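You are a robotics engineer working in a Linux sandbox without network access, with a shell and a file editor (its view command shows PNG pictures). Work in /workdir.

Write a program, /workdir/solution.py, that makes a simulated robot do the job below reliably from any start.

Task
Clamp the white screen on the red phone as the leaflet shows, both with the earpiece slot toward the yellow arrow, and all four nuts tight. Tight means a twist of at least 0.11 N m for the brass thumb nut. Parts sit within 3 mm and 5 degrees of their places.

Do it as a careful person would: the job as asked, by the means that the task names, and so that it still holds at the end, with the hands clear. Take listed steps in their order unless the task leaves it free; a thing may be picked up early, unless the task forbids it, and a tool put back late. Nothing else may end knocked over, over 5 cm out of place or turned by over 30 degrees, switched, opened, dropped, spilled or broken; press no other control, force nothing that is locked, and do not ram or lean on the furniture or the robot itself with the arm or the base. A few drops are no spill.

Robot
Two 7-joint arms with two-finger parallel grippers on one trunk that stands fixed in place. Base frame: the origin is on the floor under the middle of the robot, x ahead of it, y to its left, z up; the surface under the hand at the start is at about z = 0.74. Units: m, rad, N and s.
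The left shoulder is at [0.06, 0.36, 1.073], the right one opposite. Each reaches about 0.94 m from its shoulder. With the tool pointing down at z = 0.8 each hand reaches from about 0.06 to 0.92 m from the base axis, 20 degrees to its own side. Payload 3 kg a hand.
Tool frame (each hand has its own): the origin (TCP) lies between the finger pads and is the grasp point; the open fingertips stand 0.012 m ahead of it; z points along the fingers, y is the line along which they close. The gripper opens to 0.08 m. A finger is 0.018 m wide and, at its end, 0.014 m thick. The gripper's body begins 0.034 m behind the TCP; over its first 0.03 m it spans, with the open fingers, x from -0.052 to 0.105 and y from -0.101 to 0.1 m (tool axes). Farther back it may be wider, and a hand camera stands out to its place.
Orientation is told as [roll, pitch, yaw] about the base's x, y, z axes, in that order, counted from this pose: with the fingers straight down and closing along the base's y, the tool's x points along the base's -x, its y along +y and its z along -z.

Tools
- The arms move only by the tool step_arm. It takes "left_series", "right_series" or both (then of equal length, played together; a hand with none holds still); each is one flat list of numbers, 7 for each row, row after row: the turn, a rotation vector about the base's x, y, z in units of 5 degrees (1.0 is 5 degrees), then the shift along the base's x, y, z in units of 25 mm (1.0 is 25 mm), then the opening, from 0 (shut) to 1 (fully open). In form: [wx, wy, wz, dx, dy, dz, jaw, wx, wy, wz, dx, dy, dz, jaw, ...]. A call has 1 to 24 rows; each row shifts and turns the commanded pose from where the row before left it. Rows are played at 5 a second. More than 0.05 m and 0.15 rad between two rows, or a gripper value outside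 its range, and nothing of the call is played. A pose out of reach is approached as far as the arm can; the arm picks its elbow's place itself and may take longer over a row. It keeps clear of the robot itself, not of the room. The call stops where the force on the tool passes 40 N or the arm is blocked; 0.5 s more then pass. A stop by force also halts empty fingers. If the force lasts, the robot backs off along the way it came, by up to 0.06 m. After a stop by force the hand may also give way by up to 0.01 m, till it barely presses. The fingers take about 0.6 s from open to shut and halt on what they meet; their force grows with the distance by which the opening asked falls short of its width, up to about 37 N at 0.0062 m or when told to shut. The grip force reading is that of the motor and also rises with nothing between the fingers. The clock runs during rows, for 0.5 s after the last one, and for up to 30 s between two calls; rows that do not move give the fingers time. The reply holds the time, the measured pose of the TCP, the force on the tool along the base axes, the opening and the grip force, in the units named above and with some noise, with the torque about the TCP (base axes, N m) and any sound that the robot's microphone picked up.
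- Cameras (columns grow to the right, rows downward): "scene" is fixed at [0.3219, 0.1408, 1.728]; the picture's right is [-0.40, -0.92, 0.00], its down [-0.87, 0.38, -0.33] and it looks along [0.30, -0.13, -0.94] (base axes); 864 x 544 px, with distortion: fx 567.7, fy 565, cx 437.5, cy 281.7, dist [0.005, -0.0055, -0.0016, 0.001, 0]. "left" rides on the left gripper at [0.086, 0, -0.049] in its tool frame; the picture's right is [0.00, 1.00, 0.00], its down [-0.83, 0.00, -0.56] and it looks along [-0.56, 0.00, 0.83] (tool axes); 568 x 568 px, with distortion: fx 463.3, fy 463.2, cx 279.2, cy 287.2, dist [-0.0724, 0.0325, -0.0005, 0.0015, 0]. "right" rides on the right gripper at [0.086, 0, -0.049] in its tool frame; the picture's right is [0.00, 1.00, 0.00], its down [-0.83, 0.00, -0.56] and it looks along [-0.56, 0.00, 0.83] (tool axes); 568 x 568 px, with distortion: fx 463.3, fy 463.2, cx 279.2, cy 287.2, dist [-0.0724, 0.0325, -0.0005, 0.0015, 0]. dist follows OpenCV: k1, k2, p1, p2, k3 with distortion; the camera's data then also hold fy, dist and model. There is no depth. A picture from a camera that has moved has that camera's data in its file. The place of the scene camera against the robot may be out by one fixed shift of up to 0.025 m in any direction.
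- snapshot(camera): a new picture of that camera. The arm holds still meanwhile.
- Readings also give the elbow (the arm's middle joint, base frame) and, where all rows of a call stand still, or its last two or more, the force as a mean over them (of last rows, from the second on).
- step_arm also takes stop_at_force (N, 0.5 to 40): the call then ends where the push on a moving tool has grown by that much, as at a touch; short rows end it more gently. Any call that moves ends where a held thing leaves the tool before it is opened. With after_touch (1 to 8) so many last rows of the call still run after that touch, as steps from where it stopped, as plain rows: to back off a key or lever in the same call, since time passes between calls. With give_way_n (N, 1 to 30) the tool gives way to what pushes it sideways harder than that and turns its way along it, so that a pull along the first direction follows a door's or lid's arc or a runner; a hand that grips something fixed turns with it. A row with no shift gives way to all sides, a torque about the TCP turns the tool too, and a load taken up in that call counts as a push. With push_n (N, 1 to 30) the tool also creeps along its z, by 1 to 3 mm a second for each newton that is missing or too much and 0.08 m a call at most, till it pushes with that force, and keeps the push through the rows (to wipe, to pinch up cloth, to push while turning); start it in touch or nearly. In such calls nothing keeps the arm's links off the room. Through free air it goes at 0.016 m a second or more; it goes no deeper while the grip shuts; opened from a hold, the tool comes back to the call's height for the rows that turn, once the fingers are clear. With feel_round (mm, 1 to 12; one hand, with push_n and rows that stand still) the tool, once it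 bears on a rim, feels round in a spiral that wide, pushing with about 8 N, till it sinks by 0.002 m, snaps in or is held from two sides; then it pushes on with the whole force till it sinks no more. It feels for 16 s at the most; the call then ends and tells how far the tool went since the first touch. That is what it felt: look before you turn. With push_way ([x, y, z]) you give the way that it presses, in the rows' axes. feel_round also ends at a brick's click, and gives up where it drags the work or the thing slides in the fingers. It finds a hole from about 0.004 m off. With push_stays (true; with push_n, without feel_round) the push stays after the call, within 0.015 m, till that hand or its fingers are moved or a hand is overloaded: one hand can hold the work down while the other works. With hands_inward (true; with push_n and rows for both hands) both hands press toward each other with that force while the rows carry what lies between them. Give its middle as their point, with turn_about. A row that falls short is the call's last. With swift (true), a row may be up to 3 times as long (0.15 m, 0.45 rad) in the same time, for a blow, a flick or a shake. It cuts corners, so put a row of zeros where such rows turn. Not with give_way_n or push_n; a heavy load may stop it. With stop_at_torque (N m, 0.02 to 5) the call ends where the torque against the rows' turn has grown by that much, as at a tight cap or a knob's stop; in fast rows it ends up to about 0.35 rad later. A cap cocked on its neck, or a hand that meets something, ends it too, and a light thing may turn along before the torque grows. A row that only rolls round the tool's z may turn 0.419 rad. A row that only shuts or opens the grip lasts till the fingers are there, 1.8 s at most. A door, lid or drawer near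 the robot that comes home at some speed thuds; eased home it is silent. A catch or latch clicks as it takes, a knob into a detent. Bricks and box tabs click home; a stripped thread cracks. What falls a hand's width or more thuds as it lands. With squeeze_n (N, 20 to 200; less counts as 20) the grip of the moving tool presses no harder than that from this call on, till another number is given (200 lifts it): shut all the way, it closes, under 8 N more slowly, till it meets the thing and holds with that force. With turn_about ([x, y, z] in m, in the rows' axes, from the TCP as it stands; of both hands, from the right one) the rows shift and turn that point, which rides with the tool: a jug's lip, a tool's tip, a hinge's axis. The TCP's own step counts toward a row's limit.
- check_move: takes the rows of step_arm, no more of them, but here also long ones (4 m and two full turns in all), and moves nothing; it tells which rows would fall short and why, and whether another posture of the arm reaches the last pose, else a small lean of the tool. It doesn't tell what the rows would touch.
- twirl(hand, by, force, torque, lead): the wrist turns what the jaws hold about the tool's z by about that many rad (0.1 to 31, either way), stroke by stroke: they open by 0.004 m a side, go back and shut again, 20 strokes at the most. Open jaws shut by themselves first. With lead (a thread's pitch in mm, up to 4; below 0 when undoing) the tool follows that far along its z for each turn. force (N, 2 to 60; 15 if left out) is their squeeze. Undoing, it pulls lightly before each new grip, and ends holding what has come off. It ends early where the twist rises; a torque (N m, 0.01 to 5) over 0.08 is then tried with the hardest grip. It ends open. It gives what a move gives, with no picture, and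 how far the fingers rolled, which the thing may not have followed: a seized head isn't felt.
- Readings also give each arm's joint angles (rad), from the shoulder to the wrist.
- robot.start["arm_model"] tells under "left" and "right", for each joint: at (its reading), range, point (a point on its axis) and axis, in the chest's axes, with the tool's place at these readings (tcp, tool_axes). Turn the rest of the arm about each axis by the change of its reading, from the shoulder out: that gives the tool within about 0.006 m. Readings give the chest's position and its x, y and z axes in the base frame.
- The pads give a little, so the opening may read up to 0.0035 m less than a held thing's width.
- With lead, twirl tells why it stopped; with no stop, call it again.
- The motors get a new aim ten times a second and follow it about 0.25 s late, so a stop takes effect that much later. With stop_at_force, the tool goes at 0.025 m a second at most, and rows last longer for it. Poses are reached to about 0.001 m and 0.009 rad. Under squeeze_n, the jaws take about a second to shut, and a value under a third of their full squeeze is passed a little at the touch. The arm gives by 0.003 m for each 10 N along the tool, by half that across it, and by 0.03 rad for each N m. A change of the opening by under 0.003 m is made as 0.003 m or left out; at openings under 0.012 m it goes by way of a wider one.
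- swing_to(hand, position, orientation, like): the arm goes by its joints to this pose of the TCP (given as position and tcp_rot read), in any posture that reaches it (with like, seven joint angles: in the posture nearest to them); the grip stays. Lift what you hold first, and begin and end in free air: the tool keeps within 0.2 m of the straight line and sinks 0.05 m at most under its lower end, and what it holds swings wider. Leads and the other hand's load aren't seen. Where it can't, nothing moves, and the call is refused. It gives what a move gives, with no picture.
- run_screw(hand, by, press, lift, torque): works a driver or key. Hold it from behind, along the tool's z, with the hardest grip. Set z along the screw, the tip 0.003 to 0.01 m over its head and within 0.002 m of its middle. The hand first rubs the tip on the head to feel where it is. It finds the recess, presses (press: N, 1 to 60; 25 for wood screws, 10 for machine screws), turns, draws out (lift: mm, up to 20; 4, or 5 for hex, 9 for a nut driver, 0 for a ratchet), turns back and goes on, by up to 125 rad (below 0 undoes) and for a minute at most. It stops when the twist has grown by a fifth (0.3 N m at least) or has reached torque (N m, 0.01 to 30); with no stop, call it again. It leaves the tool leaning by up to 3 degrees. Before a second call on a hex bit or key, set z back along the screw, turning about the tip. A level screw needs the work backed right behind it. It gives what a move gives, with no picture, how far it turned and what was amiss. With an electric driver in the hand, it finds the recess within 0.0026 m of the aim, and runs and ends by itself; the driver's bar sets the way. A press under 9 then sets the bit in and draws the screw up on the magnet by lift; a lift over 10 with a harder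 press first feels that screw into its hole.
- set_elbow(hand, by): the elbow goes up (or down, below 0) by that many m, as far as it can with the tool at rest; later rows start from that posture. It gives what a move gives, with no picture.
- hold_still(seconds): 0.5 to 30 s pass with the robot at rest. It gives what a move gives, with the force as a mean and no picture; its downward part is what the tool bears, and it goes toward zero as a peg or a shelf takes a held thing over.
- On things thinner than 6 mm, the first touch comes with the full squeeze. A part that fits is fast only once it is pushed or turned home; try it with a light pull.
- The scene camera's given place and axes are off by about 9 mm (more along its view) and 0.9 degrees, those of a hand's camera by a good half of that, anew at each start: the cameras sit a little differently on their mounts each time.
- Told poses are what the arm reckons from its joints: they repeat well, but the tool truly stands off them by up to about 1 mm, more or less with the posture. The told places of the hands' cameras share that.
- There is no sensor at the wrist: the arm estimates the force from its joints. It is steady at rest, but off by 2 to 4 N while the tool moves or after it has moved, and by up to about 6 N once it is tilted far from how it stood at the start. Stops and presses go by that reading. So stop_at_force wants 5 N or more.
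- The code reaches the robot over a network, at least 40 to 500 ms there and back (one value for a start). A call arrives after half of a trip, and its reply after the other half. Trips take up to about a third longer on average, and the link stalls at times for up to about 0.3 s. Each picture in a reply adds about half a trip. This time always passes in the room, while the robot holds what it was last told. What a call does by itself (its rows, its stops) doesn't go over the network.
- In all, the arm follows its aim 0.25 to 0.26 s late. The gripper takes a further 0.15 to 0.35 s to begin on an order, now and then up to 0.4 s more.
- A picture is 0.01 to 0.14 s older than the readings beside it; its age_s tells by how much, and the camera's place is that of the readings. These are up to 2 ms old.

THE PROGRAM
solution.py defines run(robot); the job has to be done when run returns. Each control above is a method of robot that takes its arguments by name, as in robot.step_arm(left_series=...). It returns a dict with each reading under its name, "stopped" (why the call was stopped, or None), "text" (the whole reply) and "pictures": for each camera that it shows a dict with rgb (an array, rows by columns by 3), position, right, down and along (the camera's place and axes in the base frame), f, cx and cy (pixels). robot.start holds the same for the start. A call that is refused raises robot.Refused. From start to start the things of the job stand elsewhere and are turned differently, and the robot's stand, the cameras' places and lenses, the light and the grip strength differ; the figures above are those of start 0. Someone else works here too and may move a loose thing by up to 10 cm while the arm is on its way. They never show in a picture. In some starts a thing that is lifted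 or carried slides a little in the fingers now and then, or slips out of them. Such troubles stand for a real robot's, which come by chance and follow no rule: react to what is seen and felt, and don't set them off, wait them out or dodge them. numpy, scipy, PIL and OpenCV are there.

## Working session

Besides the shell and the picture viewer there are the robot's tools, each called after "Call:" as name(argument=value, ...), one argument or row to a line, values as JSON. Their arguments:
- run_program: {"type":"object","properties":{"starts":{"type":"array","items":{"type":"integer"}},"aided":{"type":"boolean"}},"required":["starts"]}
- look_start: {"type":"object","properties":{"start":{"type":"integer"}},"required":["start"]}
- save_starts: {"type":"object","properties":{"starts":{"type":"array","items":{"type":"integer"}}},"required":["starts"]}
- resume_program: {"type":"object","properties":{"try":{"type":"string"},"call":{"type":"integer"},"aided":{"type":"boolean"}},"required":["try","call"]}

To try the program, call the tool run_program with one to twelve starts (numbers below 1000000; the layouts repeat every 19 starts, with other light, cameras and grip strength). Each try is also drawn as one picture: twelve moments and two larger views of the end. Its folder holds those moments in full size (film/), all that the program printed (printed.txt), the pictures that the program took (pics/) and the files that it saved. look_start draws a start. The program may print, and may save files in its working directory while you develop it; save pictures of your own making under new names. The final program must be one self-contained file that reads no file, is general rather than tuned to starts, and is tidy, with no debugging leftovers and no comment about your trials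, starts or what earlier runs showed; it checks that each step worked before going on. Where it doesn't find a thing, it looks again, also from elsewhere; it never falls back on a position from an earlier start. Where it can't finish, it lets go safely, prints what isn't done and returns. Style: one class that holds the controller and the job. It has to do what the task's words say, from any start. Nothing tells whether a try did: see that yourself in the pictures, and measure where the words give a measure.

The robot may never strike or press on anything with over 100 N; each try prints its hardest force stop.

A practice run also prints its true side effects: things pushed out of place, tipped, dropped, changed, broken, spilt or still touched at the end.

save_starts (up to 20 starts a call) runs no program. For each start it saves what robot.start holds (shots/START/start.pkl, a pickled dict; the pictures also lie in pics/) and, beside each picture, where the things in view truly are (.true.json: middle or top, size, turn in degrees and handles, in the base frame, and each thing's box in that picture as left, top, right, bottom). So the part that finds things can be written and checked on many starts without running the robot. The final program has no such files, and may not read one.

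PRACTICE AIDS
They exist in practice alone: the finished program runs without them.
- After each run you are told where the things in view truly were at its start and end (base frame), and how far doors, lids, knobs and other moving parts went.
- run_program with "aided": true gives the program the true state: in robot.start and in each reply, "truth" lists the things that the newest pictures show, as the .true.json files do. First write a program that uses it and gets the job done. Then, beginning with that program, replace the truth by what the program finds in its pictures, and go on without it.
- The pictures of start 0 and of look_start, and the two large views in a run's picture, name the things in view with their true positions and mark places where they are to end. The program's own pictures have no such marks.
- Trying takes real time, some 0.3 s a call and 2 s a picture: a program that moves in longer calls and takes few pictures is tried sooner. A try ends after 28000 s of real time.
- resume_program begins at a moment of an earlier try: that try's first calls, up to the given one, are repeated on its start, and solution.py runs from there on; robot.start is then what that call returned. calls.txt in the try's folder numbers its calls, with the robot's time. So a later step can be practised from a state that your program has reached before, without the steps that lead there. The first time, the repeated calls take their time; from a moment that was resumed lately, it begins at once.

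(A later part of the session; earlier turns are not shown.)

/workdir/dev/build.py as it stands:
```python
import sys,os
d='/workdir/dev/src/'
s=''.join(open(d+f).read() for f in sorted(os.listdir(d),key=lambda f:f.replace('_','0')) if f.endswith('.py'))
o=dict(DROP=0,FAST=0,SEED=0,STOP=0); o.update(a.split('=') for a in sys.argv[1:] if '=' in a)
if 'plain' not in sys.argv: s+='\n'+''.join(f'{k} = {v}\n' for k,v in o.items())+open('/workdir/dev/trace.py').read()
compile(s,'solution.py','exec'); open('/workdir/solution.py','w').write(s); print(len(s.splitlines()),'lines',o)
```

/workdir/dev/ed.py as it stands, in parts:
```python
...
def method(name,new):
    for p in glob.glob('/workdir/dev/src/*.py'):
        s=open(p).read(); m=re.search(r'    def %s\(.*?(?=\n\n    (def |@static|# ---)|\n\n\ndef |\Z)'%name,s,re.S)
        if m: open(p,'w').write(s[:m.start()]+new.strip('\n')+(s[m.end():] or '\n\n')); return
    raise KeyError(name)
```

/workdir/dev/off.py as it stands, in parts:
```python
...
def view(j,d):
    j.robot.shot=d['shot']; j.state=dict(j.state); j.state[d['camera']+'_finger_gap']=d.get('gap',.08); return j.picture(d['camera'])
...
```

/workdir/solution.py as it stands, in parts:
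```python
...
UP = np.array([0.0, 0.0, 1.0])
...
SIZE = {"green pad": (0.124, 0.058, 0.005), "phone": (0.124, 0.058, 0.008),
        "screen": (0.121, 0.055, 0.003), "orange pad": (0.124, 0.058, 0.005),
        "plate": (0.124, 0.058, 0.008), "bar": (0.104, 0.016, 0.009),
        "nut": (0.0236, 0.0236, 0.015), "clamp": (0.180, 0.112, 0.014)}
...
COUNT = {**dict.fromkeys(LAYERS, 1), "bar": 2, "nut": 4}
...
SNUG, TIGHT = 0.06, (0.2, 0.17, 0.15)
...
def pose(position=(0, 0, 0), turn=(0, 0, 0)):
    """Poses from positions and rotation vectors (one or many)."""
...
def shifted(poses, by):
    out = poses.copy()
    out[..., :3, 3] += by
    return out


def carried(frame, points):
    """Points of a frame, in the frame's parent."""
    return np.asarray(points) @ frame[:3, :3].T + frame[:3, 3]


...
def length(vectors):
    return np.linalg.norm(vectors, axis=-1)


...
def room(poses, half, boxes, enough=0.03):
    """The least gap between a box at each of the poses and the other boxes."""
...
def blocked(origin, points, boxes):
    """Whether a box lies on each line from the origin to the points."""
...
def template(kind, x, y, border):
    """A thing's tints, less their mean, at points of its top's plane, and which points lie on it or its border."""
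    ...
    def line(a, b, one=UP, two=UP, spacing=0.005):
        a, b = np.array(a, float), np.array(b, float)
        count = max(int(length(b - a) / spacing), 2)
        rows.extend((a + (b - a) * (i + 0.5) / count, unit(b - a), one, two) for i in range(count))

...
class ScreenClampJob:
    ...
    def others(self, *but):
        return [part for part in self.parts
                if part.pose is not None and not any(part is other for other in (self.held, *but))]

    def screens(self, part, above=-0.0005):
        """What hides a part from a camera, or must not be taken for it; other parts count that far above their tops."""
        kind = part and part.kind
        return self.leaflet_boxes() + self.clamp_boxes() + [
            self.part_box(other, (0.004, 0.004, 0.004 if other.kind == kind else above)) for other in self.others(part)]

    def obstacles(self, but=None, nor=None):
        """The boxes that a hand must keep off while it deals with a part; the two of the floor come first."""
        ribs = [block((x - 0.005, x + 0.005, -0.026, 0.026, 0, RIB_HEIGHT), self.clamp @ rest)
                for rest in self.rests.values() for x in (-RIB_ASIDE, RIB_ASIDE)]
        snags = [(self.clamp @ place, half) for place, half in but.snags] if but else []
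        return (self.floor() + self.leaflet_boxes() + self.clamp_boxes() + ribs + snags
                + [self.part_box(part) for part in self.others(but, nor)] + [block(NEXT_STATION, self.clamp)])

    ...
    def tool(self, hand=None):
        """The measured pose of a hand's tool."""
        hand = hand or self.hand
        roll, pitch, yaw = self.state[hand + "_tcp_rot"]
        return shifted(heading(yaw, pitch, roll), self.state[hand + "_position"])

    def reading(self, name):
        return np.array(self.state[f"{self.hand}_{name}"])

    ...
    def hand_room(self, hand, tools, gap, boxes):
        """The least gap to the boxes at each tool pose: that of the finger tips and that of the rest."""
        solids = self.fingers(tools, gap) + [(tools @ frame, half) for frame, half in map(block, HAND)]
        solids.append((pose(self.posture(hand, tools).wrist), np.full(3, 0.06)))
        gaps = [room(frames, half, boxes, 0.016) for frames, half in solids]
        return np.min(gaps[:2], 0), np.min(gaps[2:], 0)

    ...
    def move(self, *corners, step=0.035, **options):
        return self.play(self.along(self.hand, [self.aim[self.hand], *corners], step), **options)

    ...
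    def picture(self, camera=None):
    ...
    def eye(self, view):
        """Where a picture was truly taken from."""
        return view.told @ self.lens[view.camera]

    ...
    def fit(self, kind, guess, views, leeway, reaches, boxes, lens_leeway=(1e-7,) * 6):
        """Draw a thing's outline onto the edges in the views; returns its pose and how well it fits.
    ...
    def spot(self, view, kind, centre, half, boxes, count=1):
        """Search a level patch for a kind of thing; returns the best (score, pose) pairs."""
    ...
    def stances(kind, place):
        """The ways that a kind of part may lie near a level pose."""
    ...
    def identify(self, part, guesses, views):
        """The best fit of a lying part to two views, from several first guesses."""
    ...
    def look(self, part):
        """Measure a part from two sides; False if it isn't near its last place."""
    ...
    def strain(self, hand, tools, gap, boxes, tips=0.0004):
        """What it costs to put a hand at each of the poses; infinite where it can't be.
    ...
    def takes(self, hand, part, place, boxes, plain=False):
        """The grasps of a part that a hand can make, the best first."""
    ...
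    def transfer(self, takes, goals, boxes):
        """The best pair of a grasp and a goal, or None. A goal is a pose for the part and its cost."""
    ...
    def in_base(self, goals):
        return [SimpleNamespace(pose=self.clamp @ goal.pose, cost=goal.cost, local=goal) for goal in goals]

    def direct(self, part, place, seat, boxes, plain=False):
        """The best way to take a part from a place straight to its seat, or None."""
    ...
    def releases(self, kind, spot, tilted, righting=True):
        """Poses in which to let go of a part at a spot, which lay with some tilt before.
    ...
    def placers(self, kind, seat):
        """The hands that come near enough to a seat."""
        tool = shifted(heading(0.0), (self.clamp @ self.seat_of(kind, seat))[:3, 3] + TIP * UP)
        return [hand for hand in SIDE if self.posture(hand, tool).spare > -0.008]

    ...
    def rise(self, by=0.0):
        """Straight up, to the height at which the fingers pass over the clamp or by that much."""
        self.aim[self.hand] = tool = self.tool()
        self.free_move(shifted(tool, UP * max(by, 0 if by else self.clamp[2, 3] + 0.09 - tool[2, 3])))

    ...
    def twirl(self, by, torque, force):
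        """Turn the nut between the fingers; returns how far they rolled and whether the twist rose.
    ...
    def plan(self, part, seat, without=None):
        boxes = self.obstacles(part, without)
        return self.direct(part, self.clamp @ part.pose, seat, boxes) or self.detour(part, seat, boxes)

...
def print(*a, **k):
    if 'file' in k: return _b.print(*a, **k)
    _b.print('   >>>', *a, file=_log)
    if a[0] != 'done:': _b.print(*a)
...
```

```bash
cd /workdir && cp -r dev/src dev/src_025 && python3 - <<'E'
import sys; sys.path.insert(0,'/workdir/dev'); from ed import sub, method
method('lower','''
    def lower(self, goal, beyond=0.0015, step=0.002, doubt=np.inf):
        """Go down to a pose until something is met; returns how far above the pose the tool ended.

        The arm only estimates its force, so a touch higher up than the doubt is tried a second time.
        """
        self.move(shifted(goal, -beyond * UP), step=step, stop_at_force=6)
        height = self.tool()[2, 3] - goal[2, 3]
        if height > doubt:
            self.rise(0.003)
            return self.lower(goal, beyond, step)
        return height
''')
sub('height = self.lower(tool, 0.003 * grazes, 0.003)','height = self.lower(tool, 0.003 * grazes, 0.003, doubt=0.02)')
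sub('height = self.lower(tool, 0.015)','height = self.lower(tool, 0.015, doubt=0.005)')
sub('if self.lower(tool, 0, 0.004) > 0.003:','if self.lower(tool, 0, 0.004, doubt=0.012) > 0.003:')
sub('self.lower(tool, 0.001, 0.003)\n','self.lower(tool, 0.001, 0.003, doubt=0.012)\n')
sub('self.lower(plan.tool, 0.012)','self.lower(plan.tool, 0.012, doubt=0.008)')
sub('''            turned, bears = self.twirl(22 if total else 3, SNUG, 15)
''','''            turned, bears = self.twirl(22 if total else 3, SNUG, 15)
            if self.reading("finger_gap") < SIZE["nut"][0] / 2:
                nut.seat, nut.measured, self.dropped = None, False, nut
                raise RuntimeError("the nut has left its stud")
''')
E
cat dev/trace.py; python3 dev/build.py plain; python3 -m pyflakes solution.py 2>&1 | head; awk 'length>120' solution.py | wc -l; awk '{print length}' solution.py | sort -n | tail -3; ls /workdir; nproc
```

```text
# ---- development tracing (not part of the final program)
import pickle as _pk, time as _tm, traceback as _tb
np.set_printoptions(precision=4, suppress=True, linewidth=200)
_log = open('trace.txt', 'w', buffering=1); _depth = [0]; _shots = []
def _P(j, T, local=True):
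    if T is None: return 'None'
    L = np.linalg.inv(j.clamp) @ T if local and j.clamp is not None else T
    return f"{np.round(L[:3,3]*1000,1).tolist()} yaw{np.degrees(np.arctan2(L[1,0],L[0,0])):.1f} " + (f"z{np.round(L[:3,2],2).tolist()}" if abs(L[2,2]) < .9998 else '')
def _say(j, *a): print(f"{j.state['t']:7.1f}", '  ' * _depth[0], *a, file=_log)
def _st(j):
    h = j.hand
    return '' if not h else f"{h} tool {_P(j, j.tool())} gap {j.state[h+'_finger_gap']} F{j.state[h+'_ft_force']} {(j.state.get('stopped') or '').replace('the force on the tool changed by as much as was asked', 'TOUCH').replace('the twist at the wrist rose to the torque asked for', 'TWIST').split('; the commanded')[0].split('hand): ')[-1]}"
def _wrap(name, pre=None, post=None):
    f = getattr(ScreenClampJob, name)
    def g(j, *a, **k):
        if pre: _say(j, name, pre(j, *a, **k))
        _depth[0] += 1
        try: r = f(j, *a, **k)
        except Exception as e:
            _depth[0] -= 1
            if not getattr(e, '_told', 0):
                _say(j, name, 'RAISED', repr(e), _st(j)); e._told = 1
                if type(e) not in (RuntimeError, LookupError): _tb.print_exc(file=_log); _b.print('BUG', repr(e))
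            raise
        _depth[0] -= 1
        if post: _say(j, name, '->', post(j, r, *a, **k))
        return r
    setattr(ScreenClampJob, name, g)
_wrap('calibrate', None, lambda j, r, h: f"{h} {_P(j, j.clamp, False)} lens {np.round(j.lens[h][:3,3]*1000,1)}")
_wrap('survey', None, lambda j, r: ''.join(f"\n            {p.kind} {_P(j, p.pose, False)}" for p in j.parts))
_wrap('advance', lambda j, k: f'======== {k} {j.free_seats(k)}')
_wrap('follow_clamp', None, lambda j, r: _P(j, j.nudge, False))
_wrap('run_further', None, lambda j, r, n, s: f'{r} {s}') if 0 else None
_wrap('locate', None, lambda j, r, p, v: f"{p.kind} {_P(j, r[0])} sup {r[1]:.2f} pics {[x.number for x in v]}" + _true(j, p.kind, r[0]))
_wrap('feel_height', None, lambda j, r: f"{j.clamp[2,3]*1000:.1f} {len(r)}")
_wrap('unwind', lambda j: j.reading('joint angles'), lambda j, r: j.reading('joint angles'))
_wrap('search', lambda j, p: p.kind)
_wrap('make_room', lambda j, p, s: p.kind)
_wrap('slide', lambda j, p, plan: f"{np.round(plan.way @ j.clamp[:3,:3]*1000)} follows {plan.follows} tool {_P(j, plan.tool)}", lambda j, r, *a: _st(j))
_wrap('carry_out', lambda j, p, plan: f"{p.kind} {plan.take.hand} cost {plan.cost:.2f} take {_P(j, plan.take.tool)} gap {plan.take.gap:.3f} skew {plan.take.askew:.2f} goal {_P(j, plan.goal.local.pose, False)} seat {plan.goal.local.seat}")
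_wrap('pick', None, lambda j, r, p, t: _st(j) + ' hold ' + _P(j, p.hold, False))
_wrap('check_hold', None, lambda j, r: _P(j, j.held.hold, False))
_wrap('lower', None, lambda j, r, *a, **k: f"{r*1000:.1f} " + _st(j))
_wrap('twirl', None, lambda j, r, *a: f"{a} {r} strokes {j.state.get('strokes')} j7 {j.reading('joint angles')[6]} " + _st(j))
_wrap('let_go', lambda j, p: _P(j, j.tool() @ j.held.hold))
_wrap('seated', None, lambda j, r, p: f"{r} {p.kind}")
_wrap('recover', lambda j: _st(j))
_wrap('set_gap', None, lambda j, r, g, **k: f"{g:.3f}: gap {j.reading('finger_gap')} force {j.reading('finger_force')}")
def _fit(j, kind, guess, views, leeway, reaches, boxes, *a):
    r = _fit0(j, kind, guess, views, leeway, reaches, boxes, *a)
    import sys
    who = sys._getframe(1).f_code.co_name
    if who in ('pick', 'seated', 'check_hold', 'follow_clamp'):
        d = np.linalg.inv(guess) @ r[0]
        if who != 'check_hold' or r[1] > _best[0]: _say(j, 'fit', who, kind, f"moved {np.round(d[:3,3]*1000,1)} {np.round(np.degrees(turn_of(d)),1)} sup {r[1]:.2f} pic {views[0].number}")
        _best[0] = max(_best[0], r[1])
        _shots.append(dict(who=who, kind=kind, guess=guess, place=r[0], sup=r[1], number=views[0].number))
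    return r
_fit0 = ScreenClampJob.fit; ScreenClampJob.fit = _fit; _best = [0]; _views = []
def _picture(j, camera=None):
    v = _picture0(j, camera); v.number = len(_views); _best[0] = 0
    _views.append(dict(camera=v.camera, shot={**v.shot, 'rgb': cv2.imencode('.jpg', v.shot['rgb'], [1, 96])[1]}, gap=j.state.get(v.camera + '_finger_gap', .08), t=j.state['t'], clamp=j.clamp, lens=dict(j.lens),
                       joints=j.state.get(v.camera + '_joint angles'), parts=[dict(vars(p)) for p in j.parts], rests=dict(j.rests), nudge=j.nudge, truth=_truth[0]))
    return v
_picture0 = ScreenClampJob.picture; ScreenClampJob.picture = _picture
_rng = np.random.default_rng(int(__import__('re').search(r'start(\d+)', __import__('os').getcwd() + ' start0').group(1)) + SEED); _drop = [None]; _truth = [[]]
def _pick(j, part, take):
    _drop[0] = None; _pick0(j, part, take)
    part.drops = getattr(part, 'drops', 0)
    if _rng.random() < DROP * (.3 if part.kind in LAYERS else 1) / (1 + part.drops) ** 2.5: _drop[0] = j.state['t'] + _rng.uniform(.3, 6.5)
_pick0 = ScreenClampJob.pick; ScreenClampJob.pick = _pick
class _Opener:
    def __init__(s, robot, jaw): s.robot, s.jaw = robot, jaw
    def step_arm(s, **k):
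        (name, rows), = k.items(); rows = list(rows)
        rows[-1] = rows[-8] = s.jaw
        return s.robot.step_arm(**{name: rows})
def _play(j, tools, **o):
    if j.held and _drop[0] is not None and not o and j.gap[j.hand] == 0:
        k = max(int((_drop[0] - j.state['t']) / .2), 0)
        if k < min(len(tools), 22):
            _drop[0] = None; part, robot = j.held, j.robot; part.drops += 1
            rows = np.concatenate([tools, tools[-1:], tools[-1:]])[:k + 2]
            j.robot, j.held = _Opener(robot, min((j.reading('finger_gap') + .014) / .08, 1)), None
            _play0(j, rows); j.robot, j.held = robot, part
            _say(j, 'DROPPED', part.kind, _st(j)); j.lose_held()
    r = _play0(j, tools, **o)
    if r and 'stop_at_force' not in o: _say(j, 'PLAY', o, r, _st(j))
    return r
_play0 = ScreenClampJob.play; ScreenClampJob.play = _play
import builtins as _b
def print(*a, **k):
    if 'file' in k: return _b.print(*a, **k)
    _b.print('   >>>', *a, file=_log)
    if a[0] != 'done:': _b.print(*a)
_NAMES = {'green rubber pad':'green pad','red phone body':'phone','white phone screen':'screen','orange rubber pad':'orange pad','aluminium pressure plate':'plate','black clamp bar':'bar','brass thumb nut':'nut'}
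def _true(j, kind, T):
    c = [t for t in _truth[0] if _NAMES.get(t['name']) == kind]
    if not c: return ''
    t = min(c, key=lambda t: length(np.array(t['centre']) - T[:3, 3]))
    return f" TRUE {np.round(carried(np.linalg.inv(j.clamp), t['centre'])*1000).astype(int).tolist()} yaw{t['yaw']} tilt{t['tilt']}"
class _Spy:
    def __init__(s, robot): s._r = robot
    def __getattr__(s, n): return getattr(s._r, n)
    def snapshot(s, **k):
        r = s._r.snapshot(**k); t = r.get('truth') or []
        _truth[0] = t.get('things', []) if isinstance(t, dict) else t
        return r
if FAST:
    def _run_down(j, nut): j.twirl(3, SNUG, 15); j.rise(); nut.pose = shifted(nut.pose, .005 * UP)
    _seated0 = ScreenClampJob.seated
    ScreenClampJob.run_down = _run_down; ScreenClampJob.tighten = lambda j: None
    ScreenClampJob.seated = lambda j, p: p.kind == 'nut' or _seated0(j, p)
def _twist(j, nut, torque):
    if _truth[0]: j.picture()
    before = _true(j, 'nut', j.clamp @ nut.pose); r = _twist0(j, nut, torque)
    if _truth[0]: j.picture(); _say(j, 'nut before', before, 'after', _true(j, 'nut', j.clamp @ nut.pose))
    return r
_twist0 = ScreenClampJob.twist; ScreenClampJob.twist = _twist
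if STOP:
    ScreenClampJob.run = lambda j: (setattr(j, 'overhead', j.overhead and STOP != 2), j.survey(), j.finish())
def run(robot):
    j = ScreenClampJob(_Spy(robot))
    try: j.run()
    except Exception: _tb.print_exc(file=_log); raise
    finally:
        _pk.dump(dict(views=_views, fits=_shots, mount=j.mount), open('views.pkl', 'wb'))
        _b.print('end t', j.state['t'], 'cpu', round(_tm.process_time()))
1800 lines {'DROP': 0, 'FAST': 0, 'SEED': 0, 'STOP': 0}
python3.13: No module named pyflakes
24
127
128
130
dev
pics
runs
shots
solution.py
start0
2
```

```bash
cd /workdir && cat dev/t21.py; sed -n 1,60p dev/t18.py; ls runs 2>/dev/null | tail -5
```

```text
# per run: true pose of the screen when last seen, twists, and a montage of the seated screens
exec(open('/workdir/dev/show.py').read().split("if __name__")[0])
import glob,re
ims=[]
for f in sorted(glob.glob(f'/workdir/runs/{sys.argv[1]}_*')):
    run=f.split('/')[-1]; j,D=load(run); last={}
    for d in D['views']:
        for t in d['truth']:
            if t['name'] in truth.NAMES and truth.NAMES[t['name']] in LAYERS: last[truth.NAMES[t['name']]]=t
    tw=[l for l in open(f+'/trace.txt') if 'twirl ->' in l and ', 60)' in l]
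    print(run,[(np.round(1000*(np.array(last[k]['centre'])-last['phone']['centre'])).astype(int).tolist(),last[k]['yaw'],last[k]['tilt']) for k in ('phone','screen') if k in last],
          ' '.join(re.search(r'\(8, (\S+), 60\) \((\S+), (\w)',l).expand(r'\1:\2\3') for l in tw).replace('0.2:',''))
    F=[x for x in D['fits'] if x['who']=='seated' and x['kind']=='screen']
    if F:
        v=get(j,D,F[-1]['number']); im=ortho(j,v,j.clamp,.1,.06,.03,.0005); cv2.putText(im,run,(5,15),0,.5,(0,0,255),1); ims.append(im)
mont(ims,'/workdir/dev/m1.png',4,1)
# coverage of the planner for dropped nuts and bars
exec(open('/workdir/dev/t8.py').read().split("def sim(")[0])
def low_set(j,kind,L,boxes):
    P=j.clamp@L
    if kind=='nut':
        pts=carried(L,j.outlines['nut'][:,0]); c=L[:2,3]
        top=.043 if abs(c[0])<.062 and abs(c[1])<.029 else .014 if abs(c[0])<.09 and abs(c[1])<.056 else float(j.floor_height(L[:3,3]))
        L=shifted(L,(top-pts[:,2].min())*UP)
        pts=carried(j.clamp@L,j.outlines['nut'][:,0]); 
        return L if room(pose(pts),np.zeros(3)+1e-5,boxes).min()>-.0005 else None
    P=pose((*P[:2,3],j.clamp[2,3]+.06),turn_of(P)); P=shifted(P,-gap_under(kind,P,boxes,.07)*UP)
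    if gap_under('nut',pose(P[:3,3]+(.0075-SIZE[kind][2]/2)*UP),boxes)>.005 : return None
    return np.linalg.inv(j.clamp)@P if room(shifted(P,.0005*UP)[None],np.array(SIZE[kind])/2,boxes)[0]>-.0003 and P[2,3]<j.clamp[2,3]+.06 else None
def trial(s,kind,rng):
    j=setup(s); log=[]
    n=rng.integers(COUNT[kind]); k=0
    for p in j.parts:
        if p.kind in LAYERS: p.seat=0
    for kk in ('bar','nut'):
        for i,p in enumerate([p for p in j.parts if p.kind==kk]):
            if kk=='bar' and kind=='nut' or kk==kind and i<n: p.seat=i
    for p in j.parts:
        if p.seat is not None: p.pose=j.seat_of(p.kind,p.seat)
    part=j.loose(kind)[0]; j.parts=[p for p in j.parts if p is part or p.kind!=kind or p.seat is not None]; boxes=j.obstacles(part)
    while 1:
        xy=rng.uniform((-.15,-.12),(.15,.135)) if rng.random()<.6 else rng.uniform((-.09,-.056),(.09,.056))
        if kind=='nut':
            tilt=rng.choice([0,np.pi/2,np.pi]); L=pose((*xy,0),rng.uniform(0,6.3)*UP*(tilt==np.pi/2))@pose(turn=(0,tilt,0))
        else:
            tilt=rng.choice([0,0,0,np.pi/2]); L=pose((*xy,0),(np.pi/2+rng.normal()*.6)*UP)@pose(turn=(tilt,0,0))
        L=low_set(j,kind,L,boxes)
        if L is not None: break
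    part.pose=L; head=f"{s} {kind} n{n} at {np.round(L[:3,3]*1000)} yaw{np.degrees(yaw_of(L) if kind=='bar' else np.arctan2(L[1,2],L[0,2])):.0f} tilt{np.degrees(tilt):.0f}"
    j.use=lambda h: setattr(j,'hand',h); j.measure=lambda p: None
    def carry(part,plan):
        j.hand=plan.take.hand; g=plan.goal.local; L=g.pose.copy(); t=angle_between(L[:3,2],UP)
        log.append(('seat' if g.seat is not None else f'put{np.degrees(t):.0f}')+f'({plan.cost:.0f})')
        if g.seat is None:
            if part.kind=="nut" and .6<t<1.2: L=pose(L[:3,3],np.arctan2(L[1,2],L[0,2])*UP)@pose(turn=(0,.72,0)); L[2,3]=j.floor_height(L[:3,3])+.0103
            elif part.kind=="nut" and t>1:
                L=pose(L[:3,3],np.arctan2(L[1,2],L[0,2])*UP)@pose(turn=(0,np.pi/2 if t<2.3 else np.pi,0)); L[2,3]=j.floor_height(L[:3,3])+(.0118 if t<2.3 else .0075)
            else: L=pose((*L[:2,3],j.floor_height(L[:3,3])+SIZE[part.kind][2]/2),yaw_of(L)*UP*(part.kind!='nut'))
        part.pose=L; part.seat=g.seat
    def slide(part,plan):
        log.append(f'slide{np.round(plan.way@j.clamp[:3,:2]*1000)}'+'f'*int(plan.follows)); P=shifted(j.clamp@part.pose,plan.way); P=shifted(P,-gap_under(part.kind,P,j.obstacles(part),.06)*UP); part.pose=np.linalg.inv(j.clamp)@P
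    j.slide=slide; j.carry_out=carry; j.seated=lambda p: True
    t0=time.process_time()
    try:
        for _ in range(7):
            if part.seat is None: j.advance(kind)
        ok=part.seat is not None
    except RuntimeError as e: ok=False
    print('ok  ' if ok else 'FAIL',head,' '.join(log),f'{time.process_time()-t0:.0f}s',flush=True)
if __name__=='__main__':
    rng=np.random.default_rng(int(sys.argv[2]))
    for i in range(int(sys.argv[3])): trial(int(rng.choice([0,2,2,3,8,5,1,18,0,6])),sys.argv[1],rng)
025_start222
025_start223
025_start232
025_start237
025_start239
```

```bash
cd /workdir && (timeout 560 python3 dev/t18.py nut 11 40 > /tmp/t18n.txt 2>&1 &) ; timeout 560 python3 dev/t18.py bar 11 40 > /tmp/t18b.txt 2>&1; sleep 5; grep -c ^ok /tmp/t18n.txt /tmp/t18b.txt; grep -v ^ok /tmp/t18n.txt /tmp/t18b.txt | cut -c1-200 | head -20
```

```text
/tmp/t18n.txt:33
/tmp/t18b.txt:39
/tmp/t18n.txt:FAIL 18 nut n3 at [-14. 103.   8.] yaw0 tilt0  3s
/tmp/t18b.txt:FAIL 2 bar n1 at [37. 96.  4.] yaw139 tilt0  19s
```

```bash
cd /workdir && sleep 60; grep -c ^ok /tmp/t18n.txt; awk 'length>120 {print NR": "$0}' solution.py; python3 - <<'E'
import ast,re
s=open('/workdir/solution.py').read(); t=ast.parse(s)
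names=[n.name for n in ast.walk(t) if isinstance(n,ast.FunctionDef)]
for n in t.body:
    if isinstance(n,ast.Assign):
        for x in ast.walk(n.targets[0]):
            if isinstance(x,ast.Name): names.append(x.id)
print([n for n in names if len(re.findall(r'\b%s\b'%n,s))<2])
# unused locals
for f in ast.walk(t):
    if isinstance(f,ast.FunctionDef):
        st={x.id for x in ast.walk(f) if isinstance(x,ast.Name) and isinstance(x.ctx,ast.Store)}|{a.arg for a in f.args.args}
        ld={x.id for x in ast.walk(f) if isinstance(x,ast.Name) and isinstance(x.ctx,ast.Load)}
        if st-ld-{'_'}: print(f.name,st-ld-{'_'})
E
```

```text
39
179:     near = [np.abs(poses[:, i, 3, None] - others[:, i, 3]) - extent[:, i, None] < extents[:, i] + enough for i in range(3)]
497:             ends = [shifted(start, UP * max(lifts[0], 0)), shifted(goal, UP * (lifts[1] if self.held else max(lifts[1], 0)))]
501:             clear = np.min(self.hand_room(hand, tools, self.reading("finger_gap") if self.held else self.gap[hand], boxes))
710:             pattern, window = template(kind, x * np.cos(yaw) + y * np.sin(yaw), y * np.cos(yaw) - x * np.sin(yaw), border)
748:                 score += np.mean(tints * pattern, (1, 2)) / np.sqrt(power * (np.mean(tints ** 2, (1, 2)) + 0.04 * power))
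760:             shown.append(tints[np.isfinite(tints).all(1) & ~blocked(self.eye(view)[:3, 3], points, view.fingers + boxes)])
858:             best = max(best, self.identify(part, self.stances(kind, pose(best[0][:3, 3])), views), key=lambda fit: fit[1])
896:                 place, support = self.fit(kind, shifted(place, -0.002 * UP), [view], (1e-4, 1e-4, 0.1, 0.01, 0.01, 0.002),
1052:         """Note where the parts lie. From afar a glare or a shadow can pass for a layer or a bar, so these get a close look."""
1160:             order = order[np.isfinite(self.strain(hand, shifted(grasps.tool[order], height * UP), grasps.gap[order], boxes))]
1237:             tilts = [tilt for tilt in (0, 0.2, 0.4, 0.55, 0.75, 0.9, 1.05, 1.7, 1.85, 1.95) if tilt < max(tilted - 0.3, 0.1)]
1238:             turns = [(0, side * tilt, 0) for tilt in (tilts if righting else [tilted]) for side in (1, -1)[:1 + (tilted > 0.1)]]
1243:         for turn, drop in product(turns, (0, 0.003, 0.006, 0.01, 0.013)[:2 if tilted < 0.1 else 4 if kind == "nut" else 5]):
1247:             goals += [SimpleNamespace(pose=place, cost=cost, seat=None) for place in shifted(spot @ ways @ leaning, lift * UP)]
1266:                 if not righting and room((self.clamp @ spot)[None], np.array(SIZE["nut"]) / 2, later[2:], 0.08)[0] < 0.06:
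1268:                 if not any(self.takes(hand, part, self.clamp @ spot, later, True) for hand in self.placers(part.kind, seat)):
1310:                 follows = np.isfinite(self.strain(hand, shifted(tools, end[:3, 3] - place[:3, 3]), 0.004, boxes, -0.001))
1324:         return np.all(np.abs(carried(np.linalg.inv(self.clamp @ self.nudge), place[:3, 3])[:2]) < np.array(SIZE["clamp"][:2]) / 2)
1361:         place, support = self.fit(kind, planned, [self.picture()], leeway, (0.003, 0.002, 0.001, 0.001), self.screens(part))
1382:         if not take.width * np.cos(take.askew) - 0.0045 < gap < (take.gap - 0.005 if take.askew > 0.3 else take.width + 0.002):
1389:         """See how the held part lies in the fingers, in case it has slid. A very small slide is mostly the camera's error."""
1451:         part.pose = np.linalg.inv(self.clamp) @ shifted(self.clamp @ part.pose, (self.tool() - start)[:3, 3] * (1, 1, 0))
1612:         take = SimpleNamespace(hand=self.hand, tool=self.tool(), hold=part.hold, cost=0, width=self.reading("finger_gap"))
1778:         steps += [(f"fitting the {kind}" + "s" * (count > 1), partial(self.install, kind)) for kind, count in COUNT.items()]
['__init__']
grasps {'self'}
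```

```bash
cd /workdir && cp solution.py /tmp/before.py && python3 - <<'E'
import sys; sys.path.insert(0,'/workdir/dev'); from ed import sub, method
def wrap(line,at,indent):
    i=line.index(at); sub(line,line[:i].rstrip()+'\n'+' '*indent+line[i:])
wrap('near = [np.abs(poses[:, i, 3, None] - others[:, i, 3]) - extent[:, i, None] < extents[:, i] + enough for i in range(3)]','for i in',12)
wrap('ends = [shifted(start, UP * max(lifts[0], 0)), shifted(goal, UP * (lifts[1] if self.held else max(lifts[1], 0)))]','shifted(goal',20)
sub('''            clear = np.min(self.hand_room(hand, tools, self.reading("finger_gap") if self.held else self.gap[hand], boxes))''',
    '''            clear = np.min(self.hand_room(hand, tools, gap, boxes))''')
sub('''        hand, start, boxes = self.hand, self.aim[self.hand], self.obstacles()
        best = None
''','''        hand, start, boxes = self.hand, self.aim[self.hand], self.obstacles()
        gap, best = self.reading("finger_gap") if self.held else self.gap[hand], None
''')
sub('''            pattern, window = template(kind, x * np.cos(yaw) + y * np.sin(yaw), y * np.cos(yaw) - x * np.sin(yaw), border)
''','''            cos, sin = np.cos(yaw), np.sin(yaw)
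            pattern, window = template(kind, x * cos + y * sin, y * cos - x * sin, border)
''')
sub('''                score += np.mean(tints * pattern, (1, 2)) / np.sqrt(power * (np.mean(tints ** 2, (1, 2)) + 0.04 * power))
''','''                energy = np.mean(tints ** 2, (1, 2))
                score += np.mean(tints * pattern, (1, 2)) / np.sqrt(power * (energy + 0.04 * power))
''')
sub('''            shown.append(tints[np.isfinite(tints).all(1) & ~blocked(self.eye(view)[:3, 3], points, view.fingers + boxes)])
''','''            hidden = blocked(self.eye(view)[:3, 3], points, view.fingers + boxes)
            shown.append(tints[np.isfinite(tints).all(1) & ~hidden])
''')
sub('''            best = max(best, self.identify(part, self.stances(kind, pose(best[0][:3, 3])), views), key=lambda fit: fit[1])
''','''            again = self.identify(part, self.stances(kind, pose(best[0][:3, 3])), views)
            best = max(best, again, key=lambda fit: fit[1])
''')
sub('''                place, support = self.fit(kind, shifted(place, -0.002 * UP), [view], (1e-4, 1e-4, 0.1, 0.01, 0.01, 0.002),
                                          (0.005, 0.004, 0.003, 0.002), boxes)''','''                place, support = self.fit(kind, shifted(place, -0.002 * UP), [view],
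                                          (1e-4, 1e-4, 0.1, 0.01, 0.01, 0.002), (0.005, 0.004, 0.003, 0.002), boxes)''')
sub('"""Note where the parts lie. From afar a glare or a shadow can pass for a layer or a bar, so these get a close look."""',
    '"""Note where the parts lie. Layers and bars get a close look: from afar a glare or shadow can pass for one."""')
sub('''            order = order[np.isfinite(self.strain(hand, shifted(grasps.tool[order], height * UP), grasps.gap[order], boxes))]
''','''            above = shifted(grasps.tool[order], height * UP)
            order = order[np.isfinite(self.strain(hand, above, grasps.gap[order], boxes))]
''')
wrap('tilts = [tilt for tilt in (0, 0.2, 0.4, 0.55, 0.75, 0.9, 1.05, 1.7, 1.85, 1.95) if tilt < max(tilted - 0.3, 0.1)]','if tilt <',21)
wrap('turns = [(0, side * tilt, 0) for tilt in (tilts if righting else [tilted]) for side in (1, -1)[:1 + (tilted > 0.1)]]','for side',21)
sub('''        goals = []
        for turn, drop in product(turns, (0, 0.003, 0.006, 0.01, 0.013)[:2 if tilted < 0.1 else 4 if kind == "nut" else 5]):
''','''        drops, goals = (0, 0.003, 0.006, 0.01, 0.013)[:2 if tilted < 0.1 else 4 if kind == "nut" else 5], []
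        for turn, drop in product(turns, drops):
''')
wrap('goals += [SimpleNamespace(pose=place, cost=cost, seat=None) for place in shifted(spot @ ways @ leaning, lift * UP)]','for place',22)
sub('''            for spot in spots:
                if length(spot[:2, 3] - part.pose[:2, 3]) < 0.03 and (tilted < 0.3 or not righting):
                    continue
                if not righting and room((self.clamp @ spot)[None], np.array(SIZE["nut"]) / 2, later[2:], 0.08)[0] < 0.06:
                    continue
                if not any(self.takes(hand, part, self.clamp @ spot, later, True) for hand in self.placers(part.kind, seat)):
                    continue
                goals = self.in_base(self.releases(part.kind, spot, tilted, righting))
                plans = [self.transfer(some, goals, boxes) for some in takes]
                if any(plans) and self.direct(part, self.clamp @ spot, seat, boxes, True):
''','''            for spot in spots:
                there = self.clamp @ spot
                if length(spot[:2, 3] - part.pose[:2, 3]) < 0.03 and (tilted < 0.3 or not righting):
                    continue
                if not righting and room(there[None], np.array(SIZE["nut"]) / 2, later[2:], 0.08)[0] < 0.06:
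                    continue
                if not any(self.takes(hand, part, there, later, True) for hand in self.placers(part.kind, seat)):
                    continue
                goals = self.in_base(self.releases(part.kind, spot, tilted, righting))
                plans = [self.transfer(some, goals, boxes) for some in takes]
                if any(plans) and self.direct(part, there, seat, boxes, True):
''')
sub('''                follows = np.isfinite(self.strain(hand, shifted(tools, end[:3, 3] - place[:3, 3]), 0.004, boxes, -0.001))
''','''                sunk = shifted(tools, end[:3, 3] - place[:3, 3])
                follows = np.isfinite(self.strain(hand, sunk, 0.004, boxes, -0.001))
''')
sub('''        return np.all(np.abs(carried(np.linalg.inv(self.clamp @ self.nudge), place[:3, 3])[:2]) < np.array(SIZE["clamp"][:2]) / 2)
''','''        middle = carried(np.linalg.inv(self.clamp @ self.nudge), place[:3, 3])
        return np.all(np.abs(middle[:2]) < np.array(SIZE["clamp"][:2]) / 2)
''')
wrap('place, support = self.fit(kind, planned, [self.picture()], leeway, (0.003, 0.002, 0.001, 0.001), self.screens(part))','self.screens',34)
sub('''        gap = self.reading("finger_gap")
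        if not take.width * np.cos(take.askew) - 0.0045 < gap < (take.gap - 0.005 if take.askew > 0.3 else take.width + 0.002):
''','''        widest = take.gap - 0.005 if take.askew > 0.3 else take.width + 0.002
        if not take.width * np.cos(take.askew) - 0.0045 < self.reading("finger_gap") < widest:
''')
sub('"""See how the held part lies in the fingers, in case it has slid. A very small slide is mostly the camera\'s error."""',
    '"""See how the held part lies in the fingers, in case it has slid; a tiny slide is mostly camera error."""')
sub('''        part.pose = np.linalg.inv(self.clamp) @ shifted(self.clamp @ part.pose, (self.tool() - start)[:3, 3] * (1, 1, 0))
''','''        drawn = (self.tool() - start)[:3, 3] * (1, 1, 0)
        part.pose = np.linalg.inv(self.clamp) @ shifted(self.clamp @ part.pose, drawn)
''')
wrap('take = SimpleNamespace(hand=self.hand, tool=self.tool(), hold=part.hold, cost=0, width=self.reading("finger_gap"))','width=',31)
wrap('steps += [(f"fitting the {kind}" + "s" * (count > 1), partial(self.install, kind)) for kind, count in COUNT.items()]','for kind',18)
sub('''    def grasps(self, kind, place, plain=False):''','''    @staticmethod
    def grasps(kind, place, plain=False):''')
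E
python3 dev/build.py plain; awk 'length>120 {print NR": "$0}' solution.py; timeout 550 python3 dev/t8.py 2 1 13 | cut -c1-220 | tail -50
```

```text
1818 lines {'DROP': 0, 'FAST': 0, 'SEED': 0, 'STOP': 0}
2 12 256 MB
     |
     green pad [-0.2  -0.01] l c1.1 lean0 sl0 sk0 gap72
     plate [-0.2   0.09] l c0.7 lean10 sl42 sk0 gap72 ->[ 0.05 -0.27] t0
     nut [-0.04  0.1 ] l c1.2 lean0 sl0 sk0 gap80
     nut [ 0.01 -0.18] l c-0.5 lean19 sl5 sk0 gap38 ->[ 0.   -0.11] t0
1 15 256 MB
     nut [0.04 0.09] l c3.1 lean14 sl0 sk0 gap80 ->[-0.02 -0.11] t0
     |
     green pad [-0.2  -0.01] l c1.2 lean0 sl0 sk0 gap72
     plate [-0.2   0.09] l c1.3 lean10 sl42 sk2 gap73 ->[ 0.05 -0.23] t0
     bar [0.33 0.05] r c0.3 lean0 sl18 sk0 gap30 ->[ 0.13 -0.09] t0
     bar [0.23 0.1 ] r c4.0 lean19 sl46 sk17 gap80 ->[ 0.13 -0.09] t0
     nut [ 0.15 -0.19] l c1.7 lean23 sl9 sk0 gap38 ->[ 0.1  -0.13] t32
13 14 256 MB
     |
     green pad [-0.2  -0.01] l c1.1 lean0 sl0 sk0 gap72
     plate [-0.2   0.09] l c0.7 lean10 sl42 sk0 gap72 ->[ 0.05 -0.23] t0
     bar [ 0.28 -0.18] r c7.2 lean0 sl0 sk0 gap23 ->[ 0.25 -0.21] t72
     nut [ 0.01 -0.1 ] l c1.2 lean0 sl0 sk0 gap62
```

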